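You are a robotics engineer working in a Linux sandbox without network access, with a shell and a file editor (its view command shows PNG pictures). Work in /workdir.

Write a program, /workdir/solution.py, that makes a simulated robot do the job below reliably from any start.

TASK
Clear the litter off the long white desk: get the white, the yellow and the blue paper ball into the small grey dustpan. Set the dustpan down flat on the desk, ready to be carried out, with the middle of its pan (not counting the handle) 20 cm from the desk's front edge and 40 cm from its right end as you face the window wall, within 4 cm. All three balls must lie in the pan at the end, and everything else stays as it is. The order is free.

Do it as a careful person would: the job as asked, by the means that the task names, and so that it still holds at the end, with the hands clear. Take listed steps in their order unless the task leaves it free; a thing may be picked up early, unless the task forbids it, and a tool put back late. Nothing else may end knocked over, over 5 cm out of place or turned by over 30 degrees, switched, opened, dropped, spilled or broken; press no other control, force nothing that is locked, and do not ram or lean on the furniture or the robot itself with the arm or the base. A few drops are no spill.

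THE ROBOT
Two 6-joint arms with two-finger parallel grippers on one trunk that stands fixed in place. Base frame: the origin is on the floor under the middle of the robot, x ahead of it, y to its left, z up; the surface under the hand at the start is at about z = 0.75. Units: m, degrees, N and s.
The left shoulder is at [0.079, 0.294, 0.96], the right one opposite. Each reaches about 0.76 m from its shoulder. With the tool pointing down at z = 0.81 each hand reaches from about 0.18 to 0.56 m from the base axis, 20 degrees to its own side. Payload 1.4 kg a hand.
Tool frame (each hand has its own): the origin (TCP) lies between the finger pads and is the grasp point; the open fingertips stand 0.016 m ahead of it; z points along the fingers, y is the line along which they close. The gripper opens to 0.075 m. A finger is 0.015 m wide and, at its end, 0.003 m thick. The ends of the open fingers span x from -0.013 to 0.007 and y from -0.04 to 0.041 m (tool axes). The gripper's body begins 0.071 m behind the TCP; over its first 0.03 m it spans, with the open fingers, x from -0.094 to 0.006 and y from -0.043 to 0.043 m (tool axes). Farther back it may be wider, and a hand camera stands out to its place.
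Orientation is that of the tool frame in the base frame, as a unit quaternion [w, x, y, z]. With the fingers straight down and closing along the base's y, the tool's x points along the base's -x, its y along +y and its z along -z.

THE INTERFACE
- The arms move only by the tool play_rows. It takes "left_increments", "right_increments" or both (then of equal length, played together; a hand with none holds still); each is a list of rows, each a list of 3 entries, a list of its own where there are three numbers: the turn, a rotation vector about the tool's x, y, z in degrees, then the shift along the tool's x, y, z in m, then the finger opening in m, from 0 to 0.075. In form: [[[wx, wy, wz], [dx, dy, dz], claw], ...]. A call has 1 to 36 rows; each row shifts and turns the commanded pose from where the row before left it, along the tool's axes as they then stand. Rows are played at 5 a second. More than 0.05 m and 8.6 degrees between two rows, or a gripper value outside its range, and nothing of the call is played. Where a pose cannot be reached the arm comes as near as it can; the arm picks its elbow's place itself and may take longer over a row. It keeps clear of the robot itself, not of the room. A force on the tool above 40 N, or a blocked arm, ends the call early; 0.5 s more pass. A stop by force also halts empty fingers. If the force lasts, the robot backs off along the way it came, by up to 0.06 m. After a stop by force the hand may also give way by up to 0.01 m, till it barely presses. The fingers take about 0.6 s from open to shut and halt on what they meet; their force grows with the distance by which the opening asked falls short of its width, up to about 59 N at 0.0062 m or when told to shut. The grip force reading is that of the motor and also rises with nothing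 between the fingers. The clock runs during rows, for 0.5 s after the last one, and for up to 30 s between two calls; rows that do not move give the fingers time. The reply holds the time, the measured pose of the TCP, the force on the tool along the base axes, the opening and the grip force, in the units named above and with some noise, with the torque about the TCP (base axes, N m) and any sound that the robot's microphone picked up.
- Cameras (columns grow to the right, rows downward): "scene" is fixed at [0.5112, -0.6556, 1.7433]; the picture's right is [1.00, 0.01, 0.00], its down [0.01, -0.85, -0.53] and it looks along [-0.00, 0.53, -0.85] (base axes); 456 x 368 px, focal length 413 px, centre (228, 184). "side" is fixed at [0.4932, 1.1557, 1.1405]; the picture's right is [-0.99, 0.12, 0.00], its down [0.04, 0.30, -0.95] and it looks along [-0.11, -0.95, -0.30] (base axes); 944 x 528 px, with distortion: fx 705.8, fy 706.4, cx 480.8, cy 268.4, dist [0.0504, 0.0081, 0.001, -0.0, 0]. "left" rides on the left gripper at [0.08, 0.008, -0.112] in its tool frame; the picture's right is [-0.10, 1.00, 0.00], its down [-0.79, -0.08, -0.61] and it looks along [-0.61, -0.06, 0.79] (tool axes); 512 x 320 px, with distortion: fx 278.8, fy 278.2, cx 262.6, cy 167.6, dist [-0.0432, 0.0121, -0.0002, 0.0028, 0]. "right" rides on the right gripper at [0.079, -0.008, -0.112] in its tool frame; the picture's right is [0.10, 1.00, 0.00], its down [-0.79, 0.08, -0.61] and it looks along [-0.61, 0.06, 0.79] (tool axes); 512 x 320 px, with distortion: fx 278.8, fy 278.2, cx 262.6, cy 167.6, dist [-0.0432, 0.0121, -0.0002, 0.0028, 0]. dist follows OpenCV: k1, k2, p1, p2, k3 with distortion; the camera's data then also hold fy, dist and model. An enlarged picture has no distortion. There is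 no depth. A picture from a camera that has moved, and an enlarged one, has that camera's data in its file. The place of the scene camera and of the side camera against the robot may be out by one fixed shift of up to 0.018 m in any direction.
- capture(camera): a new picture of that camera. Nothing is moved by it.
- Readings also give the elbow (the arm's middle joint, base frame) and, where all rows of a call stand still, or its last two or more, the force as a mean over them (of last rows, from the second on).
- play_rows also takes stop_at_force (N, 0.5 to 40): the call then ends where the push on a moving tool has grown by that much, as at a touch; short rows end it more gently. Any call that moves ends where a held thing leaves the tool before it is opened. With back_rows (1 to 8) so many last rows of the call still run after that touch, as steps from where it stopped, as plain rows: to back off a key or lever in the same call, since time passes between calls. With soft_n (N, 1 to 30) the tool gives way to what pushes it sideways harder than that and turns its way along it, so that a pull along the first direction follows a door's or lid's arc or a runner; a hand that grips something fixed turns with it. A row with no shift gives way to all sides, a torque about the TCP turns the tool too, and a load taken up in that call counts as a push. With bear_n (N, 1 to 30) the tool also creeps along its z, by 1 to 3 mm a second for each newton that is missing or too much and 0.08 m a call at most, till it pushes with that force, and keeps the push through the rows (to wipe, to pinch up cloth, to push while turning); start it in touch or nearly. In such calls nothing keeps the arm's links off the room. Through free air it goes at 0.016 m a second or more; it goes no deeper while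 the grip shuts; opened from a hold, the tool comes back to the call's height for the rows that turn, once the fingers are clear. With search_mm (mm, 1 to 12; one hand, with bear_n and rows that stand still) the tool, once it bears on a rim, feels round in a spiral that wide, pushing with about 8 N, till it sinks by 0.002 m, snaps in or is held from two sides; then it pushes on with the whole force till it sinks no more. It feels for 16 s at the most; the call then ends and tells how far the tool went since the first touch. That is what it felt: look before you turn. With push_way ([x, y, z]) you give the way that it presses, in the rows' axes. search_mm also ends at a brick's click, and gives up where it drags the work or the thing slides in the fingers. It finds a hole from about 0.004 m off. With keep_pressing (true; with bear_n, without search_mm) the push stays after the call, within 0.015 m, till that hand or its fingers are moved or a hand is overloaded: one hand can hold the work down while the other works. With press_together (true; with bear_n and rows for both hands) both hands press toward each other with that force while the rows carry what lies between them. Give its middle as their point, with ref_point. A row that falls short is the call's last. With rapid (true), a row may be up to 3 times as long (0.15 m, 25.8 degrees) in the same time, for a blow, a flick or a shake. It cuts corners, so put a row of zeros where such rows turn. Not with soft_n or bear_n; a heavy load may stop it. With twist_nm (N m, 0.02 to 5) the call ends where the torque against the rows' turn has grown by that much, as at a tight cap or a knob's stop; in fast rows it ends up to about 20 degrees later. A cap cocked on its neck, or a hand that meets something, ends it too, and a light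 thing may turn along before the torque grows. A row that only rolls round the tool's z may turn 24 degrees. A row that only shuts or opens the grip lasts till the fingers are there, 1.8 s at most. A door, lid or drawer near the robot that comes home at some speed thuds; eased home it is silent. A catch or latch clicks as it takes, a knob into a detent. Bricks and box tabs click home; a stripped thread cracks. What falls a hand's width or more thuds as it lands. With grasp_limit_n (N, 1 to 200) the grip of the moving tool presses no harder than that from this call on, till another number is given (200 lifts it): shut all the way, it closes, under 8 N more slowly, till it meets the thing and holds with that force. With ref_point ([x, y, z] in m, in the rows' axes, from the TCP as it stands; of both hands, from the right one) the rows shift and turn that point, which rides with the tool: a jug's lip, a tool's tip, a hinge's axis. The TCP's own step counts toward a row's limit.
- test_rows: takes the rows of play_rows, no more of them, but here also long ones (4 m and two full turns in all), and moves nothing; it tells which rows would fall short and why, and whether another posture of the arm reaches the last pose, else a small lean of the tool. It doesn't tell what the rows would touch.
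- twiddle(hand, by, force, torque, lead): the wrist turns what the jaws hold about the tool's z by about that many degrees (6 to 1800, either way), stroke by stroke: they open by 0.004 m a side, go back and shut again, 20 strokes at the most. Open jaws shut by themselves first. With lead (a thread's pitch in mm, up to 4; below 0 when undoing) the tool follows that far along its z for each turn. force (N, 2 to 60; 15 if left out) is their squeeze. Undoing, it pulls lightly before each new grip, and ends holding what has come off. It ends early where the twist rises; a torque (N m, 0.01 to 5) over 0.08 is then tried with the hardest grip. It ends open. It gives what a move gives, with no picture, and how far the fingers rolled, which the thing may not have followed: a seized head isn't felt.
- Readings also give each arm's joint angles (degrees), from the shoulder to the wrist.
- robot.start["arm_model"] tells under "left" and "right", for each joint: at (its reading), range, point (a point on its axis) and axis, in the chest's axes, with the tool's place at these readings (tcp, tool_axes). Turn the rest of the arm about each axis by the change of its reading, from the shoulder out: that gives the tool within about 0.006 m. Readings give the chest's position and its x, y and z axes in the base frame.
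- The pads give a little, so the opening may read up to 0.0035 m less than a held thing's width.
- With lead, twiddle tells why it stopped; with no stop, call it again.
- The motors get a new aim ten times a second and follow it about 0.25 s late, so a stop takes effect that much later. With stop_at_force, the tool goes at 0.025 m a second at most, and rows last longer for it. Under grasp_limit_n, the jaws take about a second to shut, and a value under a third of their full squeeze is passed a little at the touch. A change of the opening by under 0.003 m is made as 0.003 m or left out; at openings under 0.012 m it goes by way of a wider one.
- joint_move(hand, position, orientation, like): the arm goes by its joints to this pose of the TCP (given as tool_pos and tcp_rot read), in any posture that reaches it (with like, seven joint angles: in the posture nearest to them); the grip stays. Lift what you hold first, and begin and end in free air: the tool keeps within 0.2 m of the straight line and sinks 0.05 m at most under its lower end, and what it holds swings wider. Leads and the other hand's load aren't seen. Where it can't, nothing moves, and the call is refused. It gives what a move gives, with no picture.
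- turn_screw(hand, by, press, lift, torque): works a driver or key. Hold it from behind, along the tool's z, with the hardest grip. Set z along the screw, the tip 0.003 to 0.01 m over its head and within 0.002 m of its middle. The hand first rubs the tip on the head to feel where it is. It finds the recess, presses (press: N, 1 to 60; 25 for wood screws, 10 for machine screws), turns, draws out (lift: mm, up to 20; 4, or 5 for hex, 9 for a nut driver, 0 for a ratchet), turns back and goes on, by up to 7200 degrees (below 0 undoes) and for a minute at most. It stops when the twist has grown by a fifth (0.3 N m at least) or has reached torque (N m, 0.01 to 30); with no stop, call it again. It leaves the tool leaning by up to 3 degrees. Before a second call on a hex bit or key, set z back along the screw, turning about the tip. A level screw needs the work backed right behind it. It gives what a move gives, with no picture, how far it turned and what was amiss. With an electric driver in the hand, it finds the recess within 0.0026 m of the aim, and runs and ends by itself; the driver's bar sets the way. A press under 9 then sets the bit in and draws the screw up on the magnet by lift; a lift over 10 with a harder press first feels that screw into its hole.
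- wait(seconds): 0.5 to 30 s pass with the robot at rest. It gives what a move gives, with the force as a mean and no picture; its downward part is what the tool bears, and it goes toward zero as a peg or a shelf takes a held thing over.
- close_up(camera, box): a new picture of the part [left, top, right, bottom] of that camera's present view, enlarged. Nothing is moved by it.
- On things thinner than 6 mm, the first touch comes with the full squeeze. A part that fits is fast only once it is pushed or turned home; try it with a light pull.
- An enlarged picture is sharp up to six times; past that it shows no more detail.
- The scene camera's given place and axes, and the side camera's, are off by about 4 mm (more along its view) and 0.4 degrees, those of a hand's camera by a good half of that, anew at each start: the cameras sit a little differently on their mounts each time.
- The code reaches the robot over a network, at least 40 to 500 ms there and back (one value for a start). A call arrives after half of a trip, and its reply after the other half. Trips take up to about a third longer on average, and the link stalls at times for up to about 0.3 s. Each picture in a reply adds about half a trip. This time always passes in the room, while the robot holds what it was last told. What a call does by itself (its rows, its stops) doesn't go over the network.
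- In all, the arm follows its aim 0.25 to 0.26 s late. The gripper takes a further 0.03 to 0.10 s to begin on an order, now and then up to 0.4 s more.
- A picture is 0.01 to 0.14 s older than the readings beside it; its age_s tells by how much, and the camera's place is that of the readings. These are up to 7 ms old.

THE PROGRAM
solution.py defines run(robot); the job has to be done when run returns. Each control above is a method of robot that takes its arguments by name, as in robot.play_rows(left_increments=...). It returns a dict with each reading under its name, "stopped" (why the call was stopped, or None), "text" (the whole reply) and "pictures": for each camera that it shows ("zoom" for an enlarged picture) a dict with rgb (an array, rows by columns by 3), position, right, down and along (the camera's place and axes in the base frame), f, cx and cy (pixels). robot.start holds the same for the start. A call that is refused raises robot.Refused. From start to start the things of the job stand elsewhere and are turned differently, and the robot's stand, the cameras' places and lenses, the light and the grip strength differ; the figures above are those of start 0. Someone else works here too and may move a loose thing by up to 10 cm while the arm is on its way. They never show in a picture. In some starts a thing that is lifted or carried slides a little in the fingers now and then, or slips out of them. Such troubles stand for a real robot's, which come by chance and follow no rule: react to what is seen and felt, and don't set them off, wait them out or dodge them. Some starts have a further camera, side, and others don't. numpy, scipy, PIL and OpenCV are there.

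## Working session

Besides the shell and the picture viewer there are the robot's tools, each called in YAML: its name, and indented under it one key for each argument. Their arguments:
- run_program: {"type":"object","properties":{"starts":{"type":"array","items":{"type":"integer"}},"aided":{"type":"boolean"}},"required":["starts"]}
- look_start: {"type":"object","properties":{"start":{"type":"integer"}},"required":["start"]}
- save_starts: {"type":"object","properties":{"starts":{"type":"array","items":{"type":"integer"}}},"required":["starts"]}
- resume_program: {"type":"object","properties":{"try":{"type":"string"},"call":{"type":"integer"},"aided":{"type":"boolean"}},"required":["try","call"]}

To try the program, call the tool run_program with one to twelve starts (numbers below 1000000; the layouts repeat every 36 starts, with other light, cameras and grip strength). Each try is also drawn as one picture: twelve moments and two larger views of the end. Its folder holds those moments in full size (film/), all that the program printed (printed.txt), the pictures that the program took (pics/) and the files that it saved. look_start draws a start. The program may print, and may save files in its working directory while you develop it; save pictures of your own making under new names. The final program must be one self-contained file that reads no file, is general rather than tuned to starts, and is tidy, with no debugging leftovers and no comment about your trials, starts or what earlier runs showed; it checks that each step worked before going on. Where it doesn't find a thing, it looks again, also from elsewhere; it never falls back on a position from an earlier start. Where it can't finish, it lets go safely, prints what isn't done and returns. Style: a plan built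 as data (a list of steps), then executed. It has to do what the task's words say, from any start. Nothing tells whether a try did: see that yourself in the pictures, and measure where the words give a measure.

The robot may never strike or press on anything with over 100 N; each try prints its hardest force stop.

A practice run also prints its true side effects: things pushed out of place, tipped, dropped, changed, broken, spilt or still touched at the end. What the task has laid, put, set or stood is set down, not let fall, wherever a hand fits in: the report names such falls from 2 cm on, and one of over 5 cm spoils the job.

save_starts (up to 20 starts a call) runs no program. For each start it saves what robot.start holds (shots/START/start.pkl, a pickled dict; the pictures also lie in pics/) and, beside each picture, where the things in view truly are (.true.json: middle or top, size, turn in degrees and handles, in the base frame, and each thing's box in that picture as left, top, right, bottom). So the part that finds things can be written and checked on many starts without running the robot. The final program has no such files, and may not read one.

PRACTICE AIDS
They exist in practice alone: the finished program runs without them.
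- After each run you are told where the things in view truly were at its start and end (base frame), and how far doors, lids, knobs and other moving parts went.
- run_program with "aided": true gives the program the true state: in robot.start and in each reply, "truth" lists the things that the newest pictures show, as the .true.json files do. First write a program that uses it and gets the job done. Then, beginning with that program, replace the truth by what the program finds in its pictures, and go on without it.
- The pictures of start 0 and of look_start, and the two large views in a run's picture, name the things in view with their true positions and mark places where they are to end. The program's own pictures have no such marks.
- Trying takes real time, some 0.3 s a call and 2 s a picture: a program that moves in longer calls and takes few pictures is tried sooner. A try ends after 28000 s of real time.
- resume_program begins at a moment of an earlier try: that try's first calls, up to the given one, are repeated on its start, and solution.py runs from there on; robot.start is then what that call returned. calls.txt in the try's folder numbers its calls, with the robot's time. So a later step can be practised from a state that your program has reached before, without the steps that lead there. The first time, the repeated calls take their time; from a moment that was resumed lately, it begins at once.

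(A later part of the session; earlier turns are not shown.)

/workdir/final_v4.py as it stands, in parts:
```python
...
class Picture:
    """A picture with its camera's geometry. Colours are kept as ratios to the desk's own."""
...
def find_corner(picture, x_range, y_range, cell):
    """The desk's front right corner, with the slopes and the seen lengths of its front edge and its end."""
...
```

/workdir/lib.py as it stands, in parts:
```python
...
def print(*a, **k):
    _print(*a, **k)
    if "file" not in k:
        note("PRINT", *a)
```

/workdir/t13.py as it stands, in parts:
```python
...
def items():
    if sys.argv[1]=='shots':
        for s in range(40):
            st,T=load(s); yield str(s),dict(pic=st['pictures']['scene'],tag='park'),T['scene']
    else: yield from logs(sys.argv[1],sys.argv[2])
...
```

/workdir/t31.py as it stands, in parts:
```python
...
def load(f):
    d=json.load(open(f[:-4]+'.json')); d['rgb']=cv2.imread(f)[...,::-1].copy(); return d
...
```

View /workdir/runs/030_start3628/film.png

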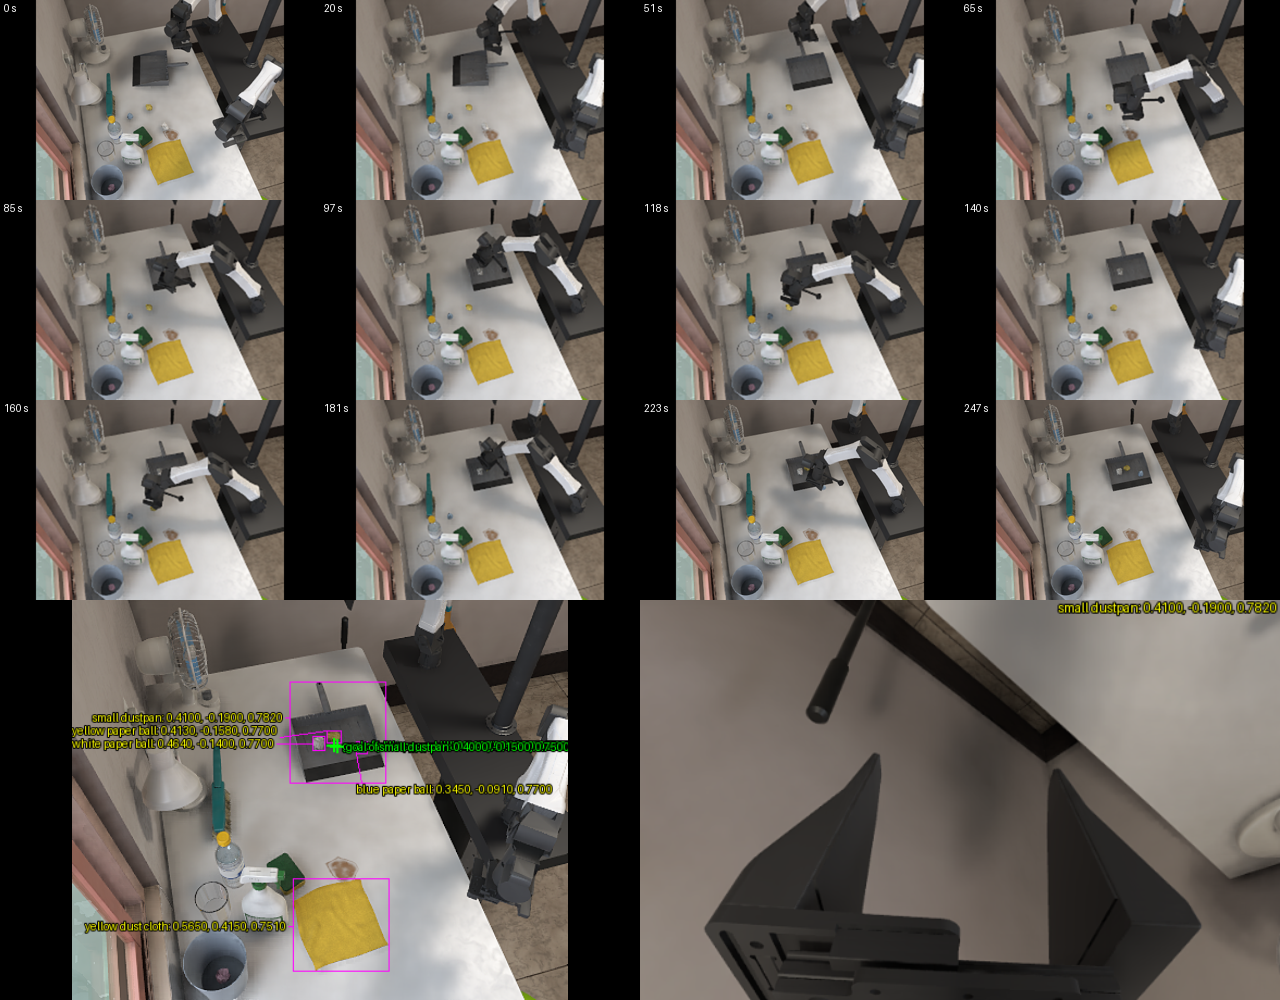

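View /workdir/runs/030_start3626/film.png

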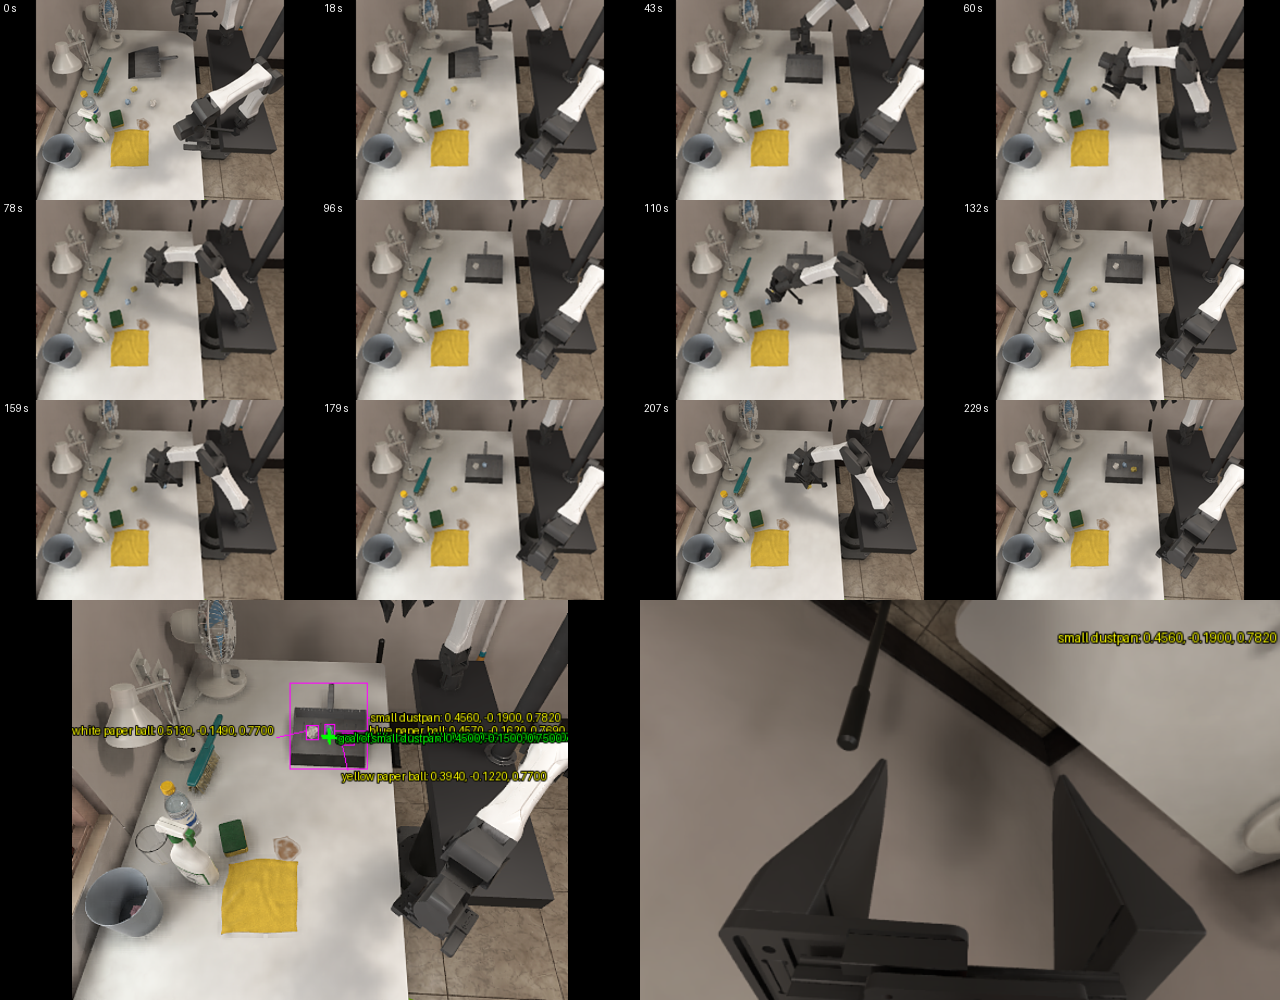

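run_program:
  starts: [3636,3637,3638,3639,3640,3641,3642,3643,3644,3645,3646,3647]

```text
start 3636: the program ran to its end; ended at 191 s after 120 calls; force stops 0; side effects: none; picture: runs/031_start3636/film.png
truly, at the start (base frame, m): white paper ball middle [0.48, 0.173, 0.766], turned 51.0 degrees; dustpan top [0.549, -0.102, 0.755], turned 6.0 degrees; yellow paper ball middle [0.611, 0.077, 0.766], turned -23.0 degrees; blue paper ball middle [0.628, 0.182, 0.766], turned 180.0 degrees; small dustpan middle [0.511, -0.106, 0.782], turned 6.0 degrees; long desk top top [0.57, 0.08, 0.75], turned -90.0 degrees; yellow dust cloth middle [0.565, 0.465, 0.751], its own corners [[0.461, 0.554, 0.751], [0.474, 0.367, 0.751], [0.66, 0.385, 0.758], [0.649, 0.569, 0.751]], 96% lying open; spray cleaner trigger middle [0.696, 0.427, 0.975], turned to -0.0 degrees (shut 0.0, open 20.0)
truly, at the end (base frame, m): white paper ball middle [0.437, -0.117, 0.769], turned -16.0 degrees; dustpan top [0.4, -0.108, 0.755], turned 90.0 degrees; yellow paper ball middle [0.337, -0.092, 0.77], turned -56.0 degrees; blue paper ball middle [0.391, -0.11, 0.77], turned 146.0 degrees; small dustpan middle [0.4, -0.146, 0.782], turned 90.0 degrees; long desk top top [0.57, 0.08, 0.75], turned -90.0 degrees; yellow dust cloth middle [0.565, 0.465, 0.751], its own corners [[0.461, 0.554, 0.751], [0.474, 0.367, 0.751], [0.66, 0.385, 0.758], [0.649, 0.569, 0.751]], 96% lying open
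truly, parts that move: spray cleaner trigger turns from 0 (shut) to 20 (open) degrees: -0 at the start, -0 to -0 on the way, -0 at the end; desk fan speed dial turns from 0 (shut) to 120 (open) degrees: 0 at the start, 0 to 0 on the way, 0 at the end; desk lamp switch slides from 0 (shut) to 2 (open) mm: -0 at the start, -0 to -0 on the way, -0 at the end; desk fan vanes turns from 0 (shut) to 180 (open) degrees: 0 at the start, 0 to 0 on the way, 0 at the end
Done.

start 3637: the program ran to its end; ended at 156 s after 97 calls; force stops 0; side effects: none; picture: runs/031_start3637/film.png
truly, at the start (base frame, m): white paper ball middle [0.474, 0.075, 0.766], turned -155.0 degrees; dustpan top [0.514, -0.251, 0.755], turned 106.0 degrees; yellow paper ball middle [0.658, 0.007, 0.766], turned 88.0 degrees; blue paper ball middle [0.526, 0.177, 0.766], turned -44.0 degrees; small dustpan middle [0.524, -0.288, 0.782], turned 106.0 degrees; long desk top top [0.57, -0.07, 0.75], turned -90.0 degrees; yellow dust cloth middle [0.565, 0.315, 0.751], its own corners [[0.461, 0.404, 0.751], [0.474, 0.217, 0.751], [0.66, 0.235, 0.758], [0.649, 0.419, 0.751]], 96% lying open; spray cleaner trigger middle [0.696, 0.277, 0.975], turned to -0.0 degrees (shut 0.0, open 20.0)
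truly, at the end (base frame, m): white paper ball middle [0.462, -0.269, 0.769], turned 142.0 degrees; dustpan top [0.395, -0.26, 0.755], turned 92.0 degrees; yellow paper ball middle [0.329, -0.227, 0.77], turned 62.0 degrees; blue paper ball middle [0.415, -0.292, 0.768], turned -107.0 degrees; small dustpan middle [0.396, -0.298, 0.782], turned 92.0 degrees; long desk top top [0.57, -0.07, 0.75], turned -90.0 degrees; yellow dust cloth middle [0.565, 0.315, 0.751], its own corners [[0.461, 0.404, 0.751], [0.474, 0.217, 0.751], [0.66, 0.235, 0.758], [0.649, 0.419, 0.751]], 96% lying open
truly, parts that move: spray cleaner trigger turns from 0 (shut) to 20 (open) degrees: -0 at the start, -0 to -0 on the way, -0 at the end; desk fan speed dial turns from 0 (shut) to 120 (open) degrees: 0 at the start, 0 to 0 on the way, 0 at the end; desk fan vanes turns from 0 (shut) to 180 (open) degrees: 0 at the start, 0 to 0 on the way, 0 at the end; desk lamp switch slides from 0 (shut) to 2 (open) mm: -0 at the start, -0 to -0 on the way, -0 at the end; blue chest top drawer slides from 0 (shut) to 280 (open) mm: 0 at the start, 0 to 0 on the way, 0 at the end
Done.

start 3638: the program ran to its end; ended at 153 s after 101 calls; force stops 0; side effects: none; picture: runs/031_start3638/film.png
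truly, at the start (base frame, m): white paper ball middle [0.44, 0.175, 0.766], turned -64.0 degrees; dustpan top [0.495, -0.048, 0.755], turned 91.0 degrees; yellow paper ball middle [0.547, 0.15, 0.766], turned -22.0 degrees; blue paper ball middle [0.55, 0.243, 0.766], turned -12.0 degrees; small dustpan middle [0.496, -0.086, 0.782], turned 91.0 degrees; long desk top top [0.57, 0.08, 0.75], turned -90.0 degrees; yellow dust cloth middle [0.565, 0.465, 0.751], its own corners [[0.461, 0.554, 0.751], [0.474, 0.367, 0.751], [0.66, 0.385, 0.758], [0.649, 0.569, 0.751]], 96% lying open
truly, at the end (base frame, m): white paper ball middle [0.455, -0.106, 0.77], turned -92.0 degrees; dustpan top [0.4, -0.105, 0.755], turned 90.0 degrees; yellow paper ball middle [0.34, -0.093, 0.77], turned -59.0 degrees; blue paper ball middle [0.393, -0.123, 0.769], turned -52.0 degrees; small dustpan middle [0.4, -0.143, 0.782], turned 90.0 degrees; long desk top top [0.57, 0.08, 0.75], turned -90.0 degrees; yellow dust cloth middle [0.565, 0.465, 0.751], its own corners [[0.461, 0.554, 0.751], [0.474, 0.367, 0.751], [0.66, 0.385, 0.758], [0.649, 0.569, 0.751]], 96% lying open
truly, parts that move: desk fan speed dial turns from 0 (shut) to 120 (open) degrees: 0 at the start, 0 to 0 on the way, 0 at the end; desk fan vanes turns from 0 (shut) to 180 (open) degrees: 0 at the start, 0 to 0 on the way, 0 at the end; desk lamp switch slides from 0 (shut) to 2 (open) mm: -0 at the start, -0 to -0 on the way, -0 at the end; spray cleaner trigger turns from 0 (shut) to 20 (open) degrees: -0 at the start, -0 to -0 on the way, -0 at the end
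Done.

start 3639: the program ran to its end; ended at 155 s after 99 calls; force stops 0; side effects: none; picture: runs/031_start3639/film.png
truly, at the start (base frame, m): white paper ball middle [0.561, 0.176, 0.766], turned 180.0 degrees; dustpan top [0.601, -0.102, 0.755], turned 10.0 degrees; yellow paper ball middle [0.645, 0.101, 0.766], turned -174.0 degrees; blue paper ball middle [0.591, 0.273, 0.766], turned 10.0 degrees; small dustpan middle [0.564, -0.109, 0.782], turned 10.0 degrees; long desk top top [0.62, 0.03, 0.75], turned -90.0 degrees; yellow dust cloth middle [0.615, 0.415, 0.751], its own corners [[0.511, 0.504, 0.751], [0.524, 0.317, 0.751], [0.71, 0.335, 0.758], [0.699, 0.519, 0.751]], 96% lying open; sponge middle [0.71, 0.26, 0.766]; spray cleaner trigger middle [0.746, 0.378, 0.975], turned to -0.0 degrees (shut 0.0, open 20.0)
truly, at the end (base frame, m): white paper ball middle [0.507, -0.143, 0.77], turned 153.0 degrees; dustpan top [0.456, -0.142, 0.755], turned 90.0 degrees; yellow paper ball middle [0.394, -0.115, 0.77], turned 149.0 degrees; blue paper ball middle [0.446, -0.158, 0.769], turned -37.0 degrees; small dustpan middle [0.456, -0.18, 0.782], turned 90.0 degrees; long desk top top [0.62, 0.03, 0.75], turned -90.0 degrees
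truly, parts that move: spray cleaner trigger turns from 0 (shut) to 20 (open) degrees: -0 at the start, -0 to -0 on the way, -0 at the end; desk lamp switch slides from 0 (shut) to 2 (open) mm: -0 at the start, -0 to -0 on the way, -0 at the end; desk fan speed dial turns from 0 (shut) to 120 (open) degrees: 0 at the start, 0 to 0 on the way, 0 at the end; desk fan vanes turns from 0 (shut) to 180 (open) degrees: 0 at the start, 0 to 0 on the way, 0 at the end
Done.

start 3640: the program ran to its end; ended at 199 s after 98 calls; force stops 0; side effects: none; picture: runs/031_start3640/film.png
truly, at the start (base frame, m): white paper ball middle [0.448, 0.146, 0.766], turned -147.0 degrees; dustpan top [0.61, -0.092, 0.755], turned 90.0 degrees; yellow paper ball middle [0.539, 0.095, 0.766], turned -86.0 degrees; blue paper ball middle [0.527, 0.283, 0.766], turned -82.0 degrees; small dustpan middle [0.61, -0.13, 0.782], turned 90.0 degrees; long desk top top [0.57, 0.08, 0.75], turned -90.0 degrees; yellow dust cloth middle [0.565, 0.465, 0.751], its own corners [[0.461, 0.554, 0.751], [0.474, 0.367, 0.751], [0.66, 0.385, 0.758], [0.649, 0.569, 0.751]], 96% lying open; spray cleaner trigger middle [0.696, 0.427, 0.975], turned to -0.0 degrees (shut 0.0, open 20.0)
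truly, at the end (base frame, m): white paper ball middle [0.452, -0.105, 0.77], turned 179.0 degrees; dustpan top [0.401, -0.111, 0.755], turned 89.0 degrees; yellow paper ball middle [0.339, -0.077, 0.77], turned -95.0 degrees; blue paper ball middle [0.391, -0.115, 0.77], turned -132.0 degrees; small dustpan middle [0.4, -0.149, 0.782], turned 89.0 degrees; long desk top top [0.57, 0.08, 0.75], turned -90.0 degrees; yellow dust cloth middle [0.565, 0.465, 0.751], its own corners [[0.461, 0.554, 0.751], [0.474, 0.367, 0.751], [0.66, 0.385, 0.758], [0.649, 0.569, 0.751]], 96% lying open
truly, parts that move: spray cleaner trigger turns from 0 (shut) to 20 (open) degrees: -0 at the start, -0 to -0 on the way, -0 at the end; desk fan speed dial turns from 0 (shut) to 120 (open) degrees: 0 at the start, 0 to 0 on the way, 0 at the end; desk fan vanes turns from 0 (shut) to 180 (open) degrees: 0 at the start, 0 to 0 on the way, 0 at the end
Done.

start 3641: the program ran to its end; ended at 158 s after 97 calls; force stops 0; side effects: none; picture: runs/031_start3641/film.png
truly, at the start (base frame, m): white paper ball middle [0.432, 0.196, 0.766], turned -44.0 degrees; dustpan top [0.559, -0.146, 0.755], turned 84.0 degrees; yellow paper ball middle [0.545, 0.148, 0.766], turned -14.0 degrees; blue paper ball middle [0.522, 0.276, 0.766], turned -132.0 degrees; small dustpan middle [0.555, -0.184, 0.782], turned 84.0 degrees; long desk top top [0.57, 0.03, 0.75], turned -90.0 degrees; sponge middle [0.66, 0.26, 0.766]; yellow dust cloth middle [0.565, 0.415, 0.751], its own corners [[0.461, 0.504, 0.751], [0.474, 0.317, 0.751], [0.66, 0.335, 0.758], [0.649, 0.519, 0.751]], 96% lying open
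truly, at the end (base frame, m): white paper ball middle [0.445, -0.183, 0.769], turned -55.0 degrees; dustpan top [0.39, -0.159, 0.755], turned 91.0 degrees; yellow paper ball middle [0.328, -0.151, 0.77], turned -52.0 degrees; blue paper ball middle [0.374, -0.189, 0.769], turned 172.0 degrees; small dustpan middle [0.391, -0.197, 0.782], turned 91.0 degrees; long desk top top [0.57, 0.03, 0.75], turned -90.0 degrees; yellow dust cloth middle [0.565, 0.415, 0.751], its own corners [[0.461, 0.504, 0.751], [0.474, 0.317, 0.751], [0.66, 0.335, 0.758], [0.649, 0.519, 0.751]], 96% lying open
truly, parts that move: desk fan speed dial turns from 0 (shut) to 120 (open) degrees: 0 at the start, 0 to 0 on the way, 0 at the end; desk fan vanes turns from 0 (shut) to 180 (open) degrees: 0 at the start, 0 to 0 on the way, 0 at the end; desk lamp switch slides from 0 (shut) to 2 (open) mm: -0 at the start, -0 to -0 on the way, -0 at the end; spray cleaner trigger turns from 0 (shut) to 20 (open) degrees: -0 at the start, -0 to -0 on the way, -0 at the end
Done.

start 3642: the program ran to its end; ended at 169 s after 98 calls; force stops 0; side effects: none; picture: runs/031_start3642/film.png
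truly, at the start (base frame, m): white paper ball middle [0.549, 0.049, 0.766], turned 116.0 degrees; dustpan top [0.552, -0.181, 0.755], turned 94.0 degrees; yellow paper ball middle [0.667, 0.023, 0.766], turned -116.0 degrees; blue paper ball middle [0.69, 0.101, 0.766], turned -65.0 degrees; small dustpan middle [0.555, -0.219, 0.782], turned 94.0 degrees; long desk top top [0.57, -0.02, 0.75], turned -90.0 degrees; yellow dust cloth middle [0.565, 0.365, 0.751], its own corners [[0.461, 0.454, 0.751], [0.474, 0.267, 0.751], [0.66, 0.285, 0.758], [0.649, 0.469, 0.751]], 96% lying open; spray cleaner trigger middle [0.696, 0.327, 0.975], turned to -0.0 degrees (shut 0.0, open 20.0)
truly, at the end (base frame, m): white paper ball middle [0.461, -0.194, 0.77], turned 96.0 degrees; dustpan top [0.396, -0.205, 0.755], turned 91.0 degrees; yellow paper ball middle [0.334, -0.165, 0.77], turned -153.0 degrees; blue paper ball middle [0.389, -0.191, 0.77], turned -102.0 degrees; small dustpan middle [0.397, -0.243, 0.782], turned 91.0 degrees; long desk top top [0.57, -0.02, 0.75], turned -90.0 degrees; yellow dust cloth middle [0.565, 0.365, 0.751], its own corners [[0.461, 0.454, 0.751], [0.474, 0.267, 0.751], [0.66, 0.285, 0.758], [0.649, 0.469, 0.751]], 96% lying open
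truly, parts that move: spray cleaner trigger turns from 0 (shut) to 20 (open) degrees: -0 at the start, -0 to -0 on the way, -0 at the end; desk fan speed dial turns from 0 (shut) to 120 (open) degrees: 0 at the start, 0 to 0 on the way, 0 at the end; desk fan vanes turns from 0 (shut) to 180 (open) degrees: 0 at the start, 0 to 0 on the way, 0 at the end; desk lamp switch slides from 0 (shut) to 2 (open) mm: -0 at the start, -0 to -0 on the way, -0 at the end
Done.

start 3643: the program ran to its end; ended at 158 s after 97 calls; force stops 0; side effects: none; picture: runs/031_start3643/film.png
truly, at the start (base frame, m): white paper ball middle [0.473, 0.173, 0.766], turned -157.0 degrees; dustpan top [0.61, -0.142, 0.755], turned 90.0 degrees; yellow paper ball middle [0.578, 0.043, 0.766], turned 120.0 degrees; blue paper ball middle [0.643, 0.142, 0.766], turned 57.0 degrees; small dustpan middle [0.61, -0.18, 0.782], turned 90.0 degrees; long desk top top [0.57, 0.03, 0.75], turned -90.0 degrees; yellow dust cloth middle [0.565, 0.415, 0.751], its own corners [[0.461, 0.504, 0.751], [0.474, 0.317, 0.751], [0.66, 0.335, 0.758], [0.649, 0.519, 0.751]], 96% lying open; spray cleaner trigger middle [0.696, 0.377, 0.975], turned to -0.0 degrees (shut 0.0, open 20.0)
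truly, at the end (base frame, m): white paper ball middle [0.459, -0.176, 0.769], turned 146.0 degrees; dustpan top [0.401, -0.168, 0.755], turned 91.0 degrees; yellow paper ball middle [0.396, -0.175, 0.77], turned 96.0 degrees; blue paper ball middle [0.338, -0.143, 0.77], turned 16.0 degrees; small dustpan middle [0.401, -0.205, 0.782], turned 91.0 degrees; long desk top top [0.57, 0.03, 0.75], turned -90.0 degrees; yellow dust cloth middle [0.565, 0.415, 0.751], its own corners [[0.461, 0.504, 0.751], [0.474, 0.317, 0.751], [0.66, 0.335, 0.758], [0.649, 0.519, 0.751]], 96% lying open
truly, parts that move: spray cleaner trigger turns from 0 (shut) to 20 (open) degrees: -0 at the start, -0 to -0 on the way, -0 at the end; desk fan speed dial turns from 0 (shut) to 120 (open) degrees: 0 at the start, 0 to 0 on the way, 0 at the end; desk fan vanes turns from 0 (shut) to 180 (open) degrees: 0 at the start, 0 to 0 on the way, 0 at the end; desk lamp switch slides from 0 (shut) to 2 (open) mm: -0 at the start, -0 to -0 on the way, -0 at the end
Done.

start 3644: the program ran to its end; ended at 227 s after 119 calls; force stops 0; side effects: none; picture: runs/031_start3644/film.png
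truly, at the start (base frame, m): white paper ball middle [0.493, 0.208, 0.766], turned 148.0 degrees; dustpan top [0.61, -0.092, 0.755], turned 90.0 degrees; yellow paper ball middle [0.596, 0.089, 0.766], turned -83.0 degrees; blue paper ball middle [0.528, 0.285, 0.766], turned 130.0 degrees; small dustpan middle [0.61, -0.13, 0.782], turned 90.0 degrees; long desk top top [0.57, 0.08, 0.75], turned -90.0 degrees; yellow dust cloth middle [0.565, 0.465, 0.751], its own corners [[0.461, 0.554, 0.751], [0.474, 0.367, 0.751], [0.66, 0.385, 0.758], [0.649, 0.569, 0.751]], 96% lying open
truly, at the end (base frame, m): white paper ball middle [0.45, -0.097, 0.77], turned 138.0 degrees; dustpan top [0.397, -0.107, 0.755], turned 89.0 degrees; yellow paper ball middle [0.343, -0.085, 0.77], turned -43.0 degrees; blue paper ball middle [0.394, -0.103, 0.77], turned 86.0 degrees; small dustpan middle [0.397, -0.145, 0.782], turned 89.0 degrees; long desk top top [0.57, 0.08, 0.75], turned -90.0 degrees; yellow dust cloth middle [0.565, 0.465, 0.751], its own corners [[0.461, 0.554, 0.751], [0.474, 0.367, 0.751], [0.66, 0.385, 0.758], [0.649, 0.569, 0.751]], 96% lying open
truly, parts that move: desk fan speed dial turns from 0 (shut) to 120 (open) degrees: 0 at the start, 0 to 0 on the way, 0 at the end; desk fan vanes turns from 0 (shut) to 180 (open) degrees: 0 at the start, 0 to 0 on the way, 0 at the end; desk lamp switch slides from 0 (shut) to 2 (open) mm: -0 at the start, -0 to -0 on the way, -0 at the end; spray cleaner trigger turns from 0 (shut) to 20 (open) degrees: -0 at the start, -0 to -0 on the way, -0 at the end
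Setback: the fingers missed the yellow ball
Done.

start 3645: the program ran to its end; ended at 161 s after 99 calls; force stops 0; side effects: none; picture: runs/031_start3645/film.png
truly, at the start (base frame, m): white paper ball middle [0.453, 0.176, 0.766], turned -33.0 degrees; dustpan top [0.495, -0.189, 0.755], turned 12.0 degrees; yellow paper ball middle [0.613, 0.113, 0.766], turned -61.0 degrees; blue paper ball middle [0.545, 0.133, 0.766], turned 97.0 degrees; small dustpan middle [0.458, -0.197, 0.782], turned 12.0 degrees; long desk top top [0.57, -0.02, 0.75], turned -90.0 degrees; yellow dust cloth middle [0.565, 0.365, 0.751], its own corners [[0.461, 0.454, 0.751], [0.474, 0.267, 0.751], [0.66, 0.285, 0.758], [0.649, 0.469, 0.751]], 96% lying open; spray cleaner trigger middle [0.696, 0.327, 0.975], turned to -0.0 degrees (shut 0.0, open 20.0)
truly, at the end (base frame, m): white paper ball middle [0.461, -0.184, 0.771], turned -72.0 degrees; dustpan top [0.403, -0.196, 0.755], turned 90.0 degrees; yellow paper ball middle [0.351, -0.157, 0.77], turned -69.0 degrees; blue paper ball middle [0.411, -0.2, 0.77], turned 61.0 degrees; small dustpan middle [0.403, -0.234, 0.782], turned 90.0 degrees; long desk top top [0.57, -0.02, 0.75], turned -90.0 degrees; yellow dust cloth middle [0.565, 0.365, 0.751], its own corners [[0.461, 0.454, 0.751], [0.474, 0.267, 0.751], [0.66, 0.285, 0.758], [0.649, 0.469, 0.751]], 96% lying open
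truly, parts that move: spray cleaner trigger turns from 0 (shut) to 20 (open) degrees: -0 at the start, -0 to -0 on the way, -0 at the end; desk fan speed dial turns from 0 (shut) to 120 (open) degrees: 0 at the start, 0 to 0 on the way, 0 at the end; desk fan vanes turns from 0 (shut) to 180 (open) degrees: 0 at the start, 0 to 0 on the way, 0 at the end; desk lamp switch slides from 0 (shut) to 2 (open) mm: -0 at the start, -0 to -0 on the way, -0 at the end
Done.

start 3646: the program ran to its end; ended at 199 s after 119 calls; force stops 0; side effects: none; picture: runs/031_start3646/film.png
truly, at the start (base frame, m): white paper ball middle [0.496, 0.05, 0.766], turned -55.0 degrees; dustpan top [0.481, -0.232, 0.755], turned -8.0 degrees; yellow paper ball middle [0.644, 0.005, 0.766], turned -46.0 degrees; blue paper ball middle [0.562, 0.187, 0.766], turned -31.0 degrees; small dustpan middle [0.444, -0.227, 0.782], turned -8.0 degrees; long desk top top [0.57, -0.02, 0.75], turned -90.0 degrees; yellow dust cloth middle [0.565, 0.365, 0.751], its own corners [[0.461, 0.454, 0.751], [0.474, 0.267, 0.751], [0.66, 0.285, 0.758], [0.649, 0.469, 0.751]], 96% lying open; spray cleaner trigger middle [0.696, 0.327, 0.975], turned to -0.0 degrees (shut 0.0, open 20.0)
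truly, at the end (base frame, m): white paper ball middle [0.461, -0.241, 0.769], turned -75.0 degrees; dustpan top [0.397, -0.216, 0.755], turned 91.0 degrees; yellow paper ball middle [0.32, -0.207, 0.77], turned -77.0 degrees; blue paper ball middle [0.384, -0.247, 0.769], turned -76.0 degrees; small dustpan middle [0.398, -0.254, 0.782], turned 91.0 degrees; long desk top top [0.57, -0.02, 0.75], turned -90.0 degrees; yellow dust cloth middle [0.565, 0.365, 0.751], its own corners [[0.461, 0.454, 0.751], [0.474, 0.267, 0.751], [0.66, 0.285, 0.758], [0.649, 0.469, 0.751]], 96% lying open
truly, parts that move: spray cleaner trigger turns from 0 (shut) to 20 (open) degrees: -0 at the start, -0 to -0 on the way, -0 at the end; desk fan speed dial turns from 0 (shut) to 120 (open) degrees: 0 at the start, 0 to 0 on the way, 0 at the end; desk fan vanes turns from 0 (shut) to 180 (open) degrees: 0 at the start, 0 to 0 on the way, 0 at the end; desk lamp switch slides from 0 (shut) to 2 (open) mm: -0 at the start, -0 to -0 on the way, -0 at the end
Done.

start 3647: the program ran to its end; ended at 165 s after 99 calls; force stops 0; side effects: none; picture: runs/031_start3647/film.png
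truly, at the start (base frame, m): white paper ball middle [0.463, 0.229, 0.766], turned -46.0 degrees; dustpan top [0.61, -0.142, 0.755], turned 90.0 degrees; yellow paper ball middle [0.552, 0.122, 0.766], turned 130.0 degrees; blue paper ball middle [0.647, 0.142, 0.766], turned -22.0 degrees; small dustpan middle [0.61, -0.18, 0.782], turned 90.0 degrees; long desk top top [0.57, 0.03, 0.75], turned -90.0 degrees; yellow dust cloth middle [0.565, 0.415, 0.751], its own corners [[0.461, 0.504, 0.751], [0.474, 0.317, 0.751], [0.66, 0.335, 0.758], [0.649, 0.519, 0.751]], 96% lying open; spray cleaner trigger middle [0.696, 0.377, 0.975], turned to -0.0 degrees (shut 0.0, open 20.0)
truly, at the end (base frame, m): white paper ball middle [0.463, -0.16, 0.77], turned -87.0 degrees; dustpan top [0.395, -0.163, 0.755], turned 89.0 degrees; yellow paper ball middle [0.4, -0.165, 0.77], turned 96.0 degrees; blue paper ball middle [0.338, -0.127, 0.77], turned -65.0 degrees; small dustpan middle [0.394, -0.2, 0.782], turned 89.0 degrees; long desk top top [0.57, 0.03, 0.75], turned -90.0 degrees; yellow dust cloth middle [0.565, 0.415, 0.751], its own corners [[0.461, 0.504, 0.751], [0.474, 0.317, 0.751], [0.66, 0.335, 0.758], [0.649, 0.519, 0.751]], 96% lying open
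truly, parts that move: spray cleaner trigger turns from 0 (shut) to 20 (open) degrees: -0 at the start, -0 to -0 on the way, -0 at the end; desk fan speed dial turns from 0 (shut) to 120 (open) degrees: 0 at the start, 0 to 0 on the way, 0 at the end; desk fan vanes turns from 0 (shut) to 180 (open) degrees: 0 at the start, 0 to 0 on the way, 0 at the end; desk lamp switch slides from 0 (shut) to 2 (open) mm: -0 at the start, -0 to -0 on the way, -0 at the end
Done.
```

```bash
cd /workdir && python - <<'E'
import numpy as np
# start: desk, pan, white, yellow, blue  (true places at the end, as reported)
D={3624:((.62,.03),(.447,-.15),(.508,-.145),(.385,-.115),(.444,-.153)),
3625:((.57,.03),(.402,-.146),(.469,-.126),(.347,-.118),(.408,-.148)),
3626:((.62,.03),(.456,-.152),(.513,-.149),(.394,-.122),(.457,-.162)),
3627:((.57,-.02),(.398,-.208),(.446,-.18),(.345,-.195),(.394,-.205)),
3628:((.57,.03),(.411,-.153),(.464,-.14),(.413,-.158),(.345,-.091)),
3629:((.57,.03),(.405,-.153),(.461,-.154),(.337,-.125),(.406,-.163)),
3630:((.62,.08),(.443,-.109),(.494,-.118),(.363,-.081),(.433,-.128)),
3631:((.57,.08),(.404,-.106),(.451,-.102),(.397,-.119),(.34,-.092)),
3632:((.62,.03),(.456,-.156),(.502,-.171),(.445,-.168),(.393,-.145)),
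3633:((.57,.08),(.392,-.112),(.441,-.095),(.383,-.11),(.331,-.093)),
3634:((.57,.03),(.399,-.161),(.45,-.163),(.33,-.129),(.39,-.173)),
3635:((.57,-.02),(.398,-.205),(.394,-.231),(.334,-.171),(.461,-.199)),
3636:((.57,.08),(.4,-.108),(.437,-.117),(.337,-.092),(.391,-.11)),
3637:((.57,-.07),(.395,-.26),(.462,-.269),(.329,-.227),(.415,-.292)),
3638:((.57,.08),(.4,-.105),(.455,-.106),(.34,-.093),(.393,-.123)),
3639:((.62,.03),(.456,-.142),(.507,-.143),(.394,-.115),(.446,-.158)),
3640:((.57,.08),(.401,-.111),(.452,-.105),(.339,-.077),(.391,-.115)),
3641:((.57,.03),(.39,-.159),(.445,-.183),(.328,-.151),(.374,-.189)),
3642:((.57,-.02),(.396,-.205),(.461,-.194),(.334,-.165),(.389,-.191)),
3643:((.57,.03),(.401,-.168),(.459,-.176),(.396,-.175),(.338,-.143)),
3644:((.57,.08),(.397,-.107),(.45,-.097),(.343,-.085),(.394,-.103)),
3645:((.57,-.02),(.403,-.196),(.461,-.184),(.351,-.157),(.411,-.2)),
3646:((.57,-.02),(.397,-.216),(.461,-.241),(.32,-.207),(.384,-.247)),
3647:((.57,.03),(.395,-.163),(.463,-.16),(.4,-.165),(.338,-.127))}
for s,v in D.items():
    v=np.array(v); e=np.linalg.norm(v[1]-v[0]-[-.17,-.18]); b=np.abs(v[2:]-v[1]).max(0)
    print(s,f"{100*e:.1f} cm",b.round(3),e<.04 and b[0]<.1 and b[1]<.0715)
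E
echo; for d in runs/027_* runs/030_* runs/031_*; do echo "$d pan grips: $(grep -c 'grasp_limit_n.\{1,4\}200' $d/calls.txt) ball grips: $(grep -c 'grasp_limit_n.\{1,4\}15' $d/calls.txt) | $(tr '\n' '|' < $d/printed.txt | cut -c1-200)"; done; head -30 runs/031_start3636/calls.txt | cut -c1-170; cmp solution.py final_v4.py && echo same
```

```text
3624 0.3 cm [0.062 0.035] True
3625 0.4 cm [0.067 0.028] True
3626 0.6 cm [0.062 0.03 ] True
3627 0.8 cm [0.053 0.028] True
3628 1.1 cm [0.066 0.062] True
3629 0.6 cm [0.068 0.028] True
3630 1.1 cm [0.08  0.028] True
3631 0.7 cm [0.064 0.014] True
3632 0.8 cm [0.063 0.015] True
3633 1.4 cm [0.061 0.019] True
3634 1.1 cm [0.069 0.032] True
3635 0.5 cm [0.064 0.034] True
3636 0.8 cm [0.063 0.016] True
3637 1.1 cm [0.067 0.033] True
3638 0.5 cm [0.06  0.018] True
3639 1.0 cm [0.062 0.027] True
3640 1.1 cm [0.062 0.034] True
3641 1.3 cm [0.062 0.03 ] True
3642 0.6 cm [0.065 0.04 ] True
3643 1.8 cm [0.063 0.025] True
3644 0.8 cm [0.054 0.022] True
3645 0.5 cm [0.058 0.039] True
3646 1.6 cm [0.077 0.031] True
3647 1.4 cm [0.068 0.036] True

runs/027_start3612 pan grips: 0 ball grips: 0 | Done.|
runs/027_start3613 pan grips: 0 ball grips: 0 | Setback: stopped in row 4 (left hand): the held thing left the tool; the commanded pose is now the measured one|Done.|
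runs/027_start3614 pan grips: 0 ball grips: 0 | Done.|
runs/027_start3615 pan grips: 0 ball grips: 0 | Done.|
runs/027_start3616 pan grips: 0 ball grips: 0 | Done.|
runs/027_start3617 pan grips: 0 ball grips: 0 | Done.|
runs/027_start3618 pan grips: 0 ball grips: 0 | Done.|
runs/027_start3619 pan grips: 0 ball grips: 0 | Setback: the fingers missed the white ball|Setback: the fingers missed the white ball|Done.|
runs/027_start3620 pan grips: 0 ball grips: 0 | Done.|
runs/027_start3621 pan grips: 0 ball grips: 0 | Setback: stopped in row 8 (left hand): the held thing left the tool; the commanded pose is now the measured one|Done.|
runs/027_start3622 pan grips: 0 ball grips: 0 | Done.|
runs/027_start3623 pan grips: 0 ball grips: 0 | Done.|
runs/030_start3624 pan grips: 0 ball grips: 0 | Done.|
runs/030_start3625 pan grips: 0 ball grips: 0 | Done.|
runs/030_start3626 pan grips: 0 ball grips: 0 | Setback: the fingers missed the blue ball|Done.|
runs/030_start3627 pan grips: 0 ball grips: 0 | Done.|
runs/030_start3628 pan grips: 0 ball grips: 0 | Setback: the fingers missed the yellow ball|Done.|
runs/030_start3629 pan grips: 0 ball grips: 0 | Done.|
runs/030_start3630 pan grips: 0 ball grips: 0 | Done.|
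runs/030_start3631 pan grips: 0 ball grips: 0 | Done.|
runs/030_start3632 pan grips: 0 ball grips: 0 | Done.|
runs/030_start3633 pan grips: 0 ball grips: 0 | Done.|
runs/030_start3634 pan grips: 0 ball grips: 0 | Done.|
runs/030_start3635 pan grips: 0 ball grips: 0 | Done.|
runs/031_start3636 pan grips: 0 ball grips: 0 | Done.|
runs/031_start3637 pan grips: 0 ball grips: 0 | Done.|
runs/031_start3638 pan grips: 0 ball grips: 0 | Done.|
runs/031_start3639 pan grips: 0 ball grips: 0 | Done.|
runs/031_start3640 pan grips: 0 ball grips: 0 | Done.|
runs/031_start3641 pan grips: 0 ball grips: 0 | Done.|
runs/031_start3642 pan grips: 0 ball grips: 0 | Done.|
runs/031_start3643 pan grips: 0 ball grips: 0 | Done.|
runs/031_start3644 pan grips: 0 ball grips: 0 | Setback: the fingers missed the yellow ball|Done.|
runs/031_start3645 pan grips: 0 ball grips: 0 | Done.|
runs/031_start3646 pan grips: 0 ball grips: 0 | Done.|
runs/031_start3647 pan grips: 0 ball grips: 0 | Done.|
1 0.8 s play_rows
2 3.0 s play_rows
3 3.8 s joint_move
4 4.8 s play_rows
5 7.4 s play_rows
6 8.2 s joint_move
7 8.3 s capture
8 9.5 s close_up
9 10.8 s close_up
10 16.2 s play_rows
11 16.3 s capture
12 17.8 s play_rows
13 17.9 s capture
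14 19.3 s play_rows
15 20.9 s play_rows
16 21.9 s play_rows
17 22.9 s play_rows
18 24.3 s play_rows
19 31.9 s play_rows
20 32.9 s play_rows
21 33.9 s play_rows
22 36.5 s play_rows
23 37.9 s play_rows
24 39.7 s play_rows
25 40.9 s play_rows
26 45.3 s play_rows
27 46.1 s joint_move
28 46.3 s capture
29 47.0 s close_up
30 52.7 s play_rows
same
```

View /workdir/runs/031_start3646/film.png

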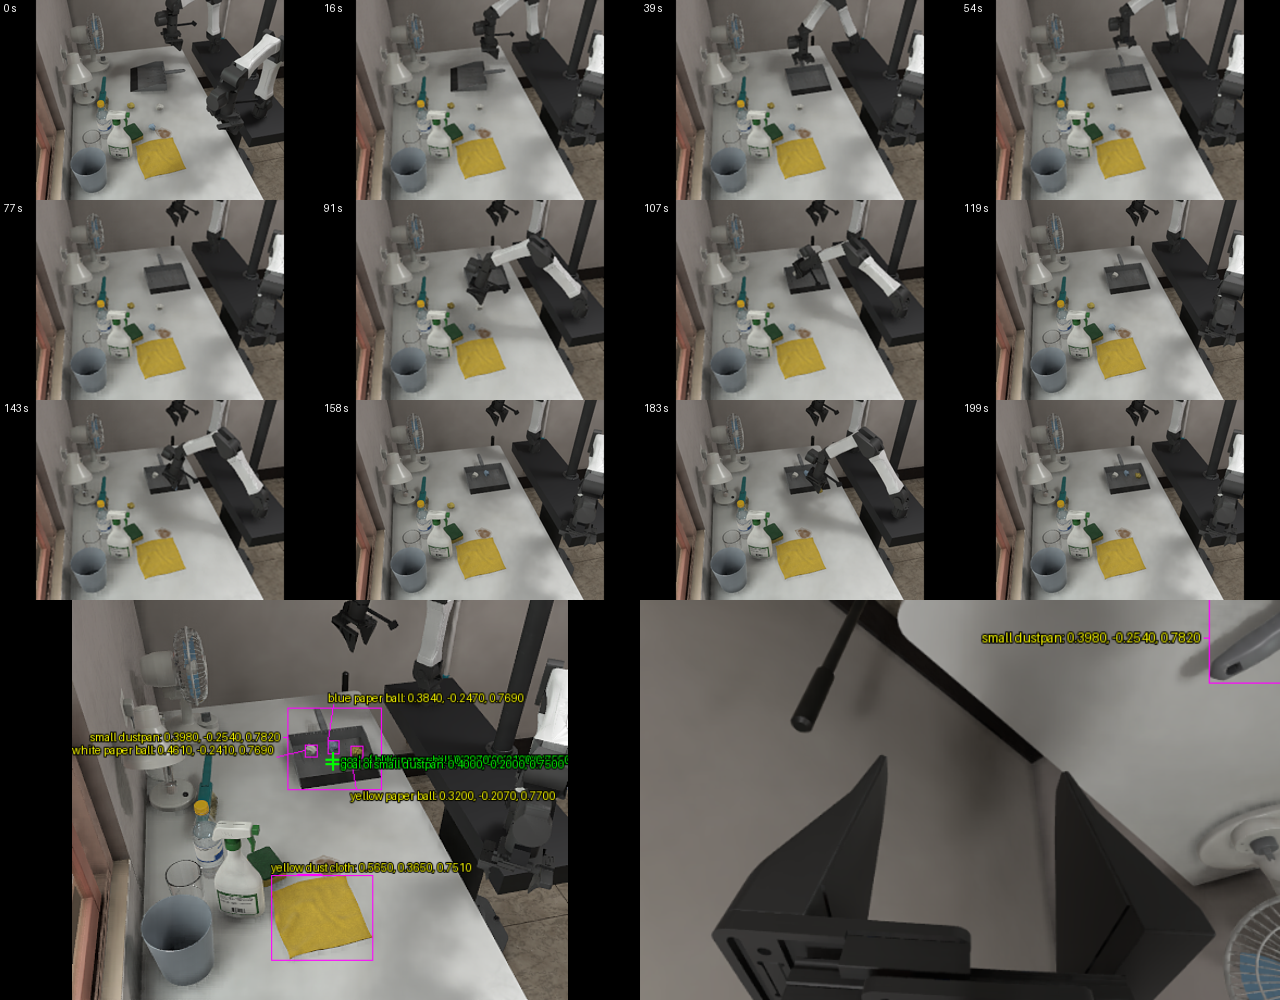

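```bash
cd /workdir && for d in runs/027_* runs/030_* runs/031_*; do echo "$(basename $d) calls $(wc -l < $d/calls.txt) $(ls $d/pics | grep png | grep -v '^000' | sed -E 's/.*_(scene|left|right|zoom|side)\.png/\1/; s/scene/S/; s/left/l/; s/right/r/; s/zoom//' | tr -d '\n')"; done
```

```text
027_start3612 calls 100 SrrSllllSSllllSSllllSS
027_start3613 calls 102 SrrSllllSSllllSSllllSS
027_start3614 calls 101 SrrSllllSSllllSSllllSS
027_start3615 calls 97 SrrSllllSSrrrrSSllllSS
027_start3616 calls 98 SrrSllllSSllllSSllllSS
027_start3617 calls 97 SrrSllllSSllllSSllllSS
027_start3618 calls 102 SrrSllllSSllllSSllllSS
027_start3619 calls 139 SrrSllllSllllSllllSSllllSSllllSS
027_start3620 calls 98 SrrSllllSSllllSSllllSS
027_start3621 calls 121 SrrSllllSSllllSSllllSllllSS
027_start3622 calls 100 SrrSllllSSllllSSllllSS
027_start3623 calls 101 SrrSllllSSllllSSllllSS
030_start3624 calls 101 SrrSllllSSllllSSllllSS
030_start3625 calls 101 SrrSllllSSllllSSllllSS
030_start3626 calls 121 SrrSllllSSllllSllllSSllllSS
030_start3627 calls 99 SrrSllllSSllllSSllllSS
030_start3628 calls 119 SrrSllllSSllllSllllSSllllSS
030_start3629 calls 98 SrrSllllSSllllSSllllSS
030_start3630 calls 116 SrrSrrSllllSSllllSSllllSS
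030_start3631 calls 97 SrrSllllSSllllSSllllSS
030_start3632 calls 102 SrrSllllSSllllSSllllSS
030_start3633 calls 100 SrrSllllSSllllSSllllSS
030_start3634 calls 102 SrrSllllSSllllSSllllSS
030_start3635 calls 118 SrrSrrSllllSSllllSSllllSS
031_start3636 calls 120 SrrSrrSllllSSllllSSllllSS
031_start3637 calls 97 SrrSllllSSllllSSllllSS
031_start3638 calls 101 SrrSllllSSllllSSllllSS
031_start3639 calls 99 SrrSllllSSllllSSllllSS
031_start3640 calls 98 SrrSllllSSllllSSllllSS
031_start3641 calls 97 SrrSllllSSllllSSllllSS
031_start3642 calls 98 SrrSllllSSllllSSllllSS
031_start3643 calls 97 SrrSllllSSllllSSllllSS
031_start3644 calls 119 SrrSllllSSlllllSSllllSllllSS
031_start3645 calls 99 SrrSllllSSllllSSllllSS
031_start3646 calls 119 SrrSrrSllllSSllllSSllllSS
031_start3647 calls 99 SrrSllllSSllllSSllllSS
```

```bash
cd /workdir && ls shots | wc -l && cat > corner_scan.py <<'E'
import sys, pickle, glob, os, numpy as np, importlib.util
spec=importlib.util.spec_from_file_location("s","final_v4.py"); s=importlib.util.module_from_spec(spec); spec.loader.exec_module(s)
tried={int(d.split('start')[1]) for d in os.listdir('runs') if 'start' in d and d.split('start')[1].isdigit()}
out=[]
for n in sorted(int(d) for d in os.listdir('shots') if d.isdigit()):
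    if len(sys.argv)>1 and n<int(sys.argv[1]): continue
    st=pickle.load(open(f'shots/{n}/start.pkl','rb'))
    p=s.Picture(st['pictures']['scene'])
    c=s.find_corner(p,(0.05,0.85),(-0.9,0.5),0.003)
    out.append((n,min(c.lengths)))
    if min(c.lengths)<=0.22: print(n,n%36,'tried' if n in tried else 'UNTRIED',np.round(c.lengths,2),np.round(p.position,2))
print(len(out),'scanned', out[0][0], out[-1][0])
E
python corner_scan.py
```

```text
40
6 6 tried [0.51 0.  ] [ 0.39 -0.77  1.72]
14 14 UNTRIED [0.49 0.21] [0.54 0.76 1.79]
26 26 UNTRIED [0.13 0.35] [0.33 0.91 1.54]
28 28 tried [0.52 0.01] [ 0.46 -0.7   1.74]
33 33 UNTRIED [0.57 0.21] [0.65 0.87 1.68]
34 34 tried [0.43 0.03] [ 0.41 -0.72  1.72]
40 scanned 0 39
```

save_starts:
  starts: [4006,4010,4022,4024,4029,4030,4042,4046,4058,4060,4065,4066,4078,4082,4094,4096,4101,4102,4114,4138]

```text
shots/4006: start.pkl, pics/000_scene.true.json, pics/000_right.true.json, pics/000_left.true.json, pics/000_side.true.json
shots/4010: start.pkl, pics/000_scene.true.json, pics/000_right.true.json, pics/000_left.true.json, pics/000_side.true.json
shots/4022: start.pkl, pics/000_scene.true.json, pics/000_right.true.json, pics/000_left.true.json, pics/000_side.true.json
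shots/4024: start.pkl, pics/000_scene.true.json, pics/000_right.true.json, pics/000_left.true.json, pics/000_side.true.json
shots/4029: start.pkl, pics/000_scene.true.json, pics/000_right.true.json, pics/000_left.true.json, pics/000_side.true.json
shots/4030: start.pkl, pics/000_scene.true.json, pics/000_right.true.json, pics/000_left.true.json, pics/000_side.true.json
shots/4042: start.pkl, pics/000_scene.true.json, pics/000_right.true.json, pics/000_left.true.json, pics/000_side.true.json
shots/4046: start.pkl, pics/000_scene.true.json, pics/000_right.true.json, pics/000_left.true.json, pics/000_side.true.json
shots/4058: start.pkl, pics/000_scene.true.json, pics/000_right.true.json, pics/000_left.true.json, pics/000_side.true.json
shots/4060: start.pkl, pics/000_scene.true.json, pics/000_right.true.json, pics/000_left.true.json, pics/000_side.true.json
shots/4065: start.pkl, pics/000_scene.true.json, pics/000_right.true.json, pics/000_left.true.json, pics/000_side.true.json
shots/4066: start.pkl, pics/000_scene.true.json, pics/000_right.true.json, pics/000_left.true.json, pics/000_side.true.json
shots/4078: start.pkl, pics/000_scene.true.json, pics/000_right.true.json, pics/000_left.true.json, pics/000_side.true.json
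shots/4082: start.pkl, pics/000_scene.true.json, pics/000_right.true.json, pics/000_left.true.json, pics/000_side.true.json
shots/4094: start.pkl, pics/000_scene.true.json, pics/000_right.true.json, pics/000_left.true.json, pics/000_side.true.json
shots/4096: start.pkl, pics/000_scene.true.json, pics/000_right.true.json, pics/000_left.true.json, pics/000_side.true.json
shots/4101: start.pkl, pics/000_scene.true.json, pics/000_right.true.json, pics/000_left.true.json, pics/000_side.true.json
shots/4102: start.pkl, pics/000_scene.true.json, pics/000_right.true.json, pics/000_left.true.json, pics/000_side.true.json
shots/4114: start.pkl, pics/000_scene.true.json, pics/000_right.true.json, pics/000_left.true.json, pics/000_side.true.json
shots/4138: start.pkl, pics/000_scene.true.json, pics/000_right.true.json, pics/000_left.true.json, pics/000_side.true.json
```

```bash
cd /workdir && python corner_scan.py 4000
```

```text
4029 33 UNTRIED [ 0.34 -0.01] [ 0.37 -0.61  1.77]
4060 28 UNTRIED [0.58 0.01] [ 0.44 -0.78  1.67]
4065 33 UNTRIED [0.18 0.18] [ 0.06 -0.7   1.54]
20 scanned 4006 4138
```

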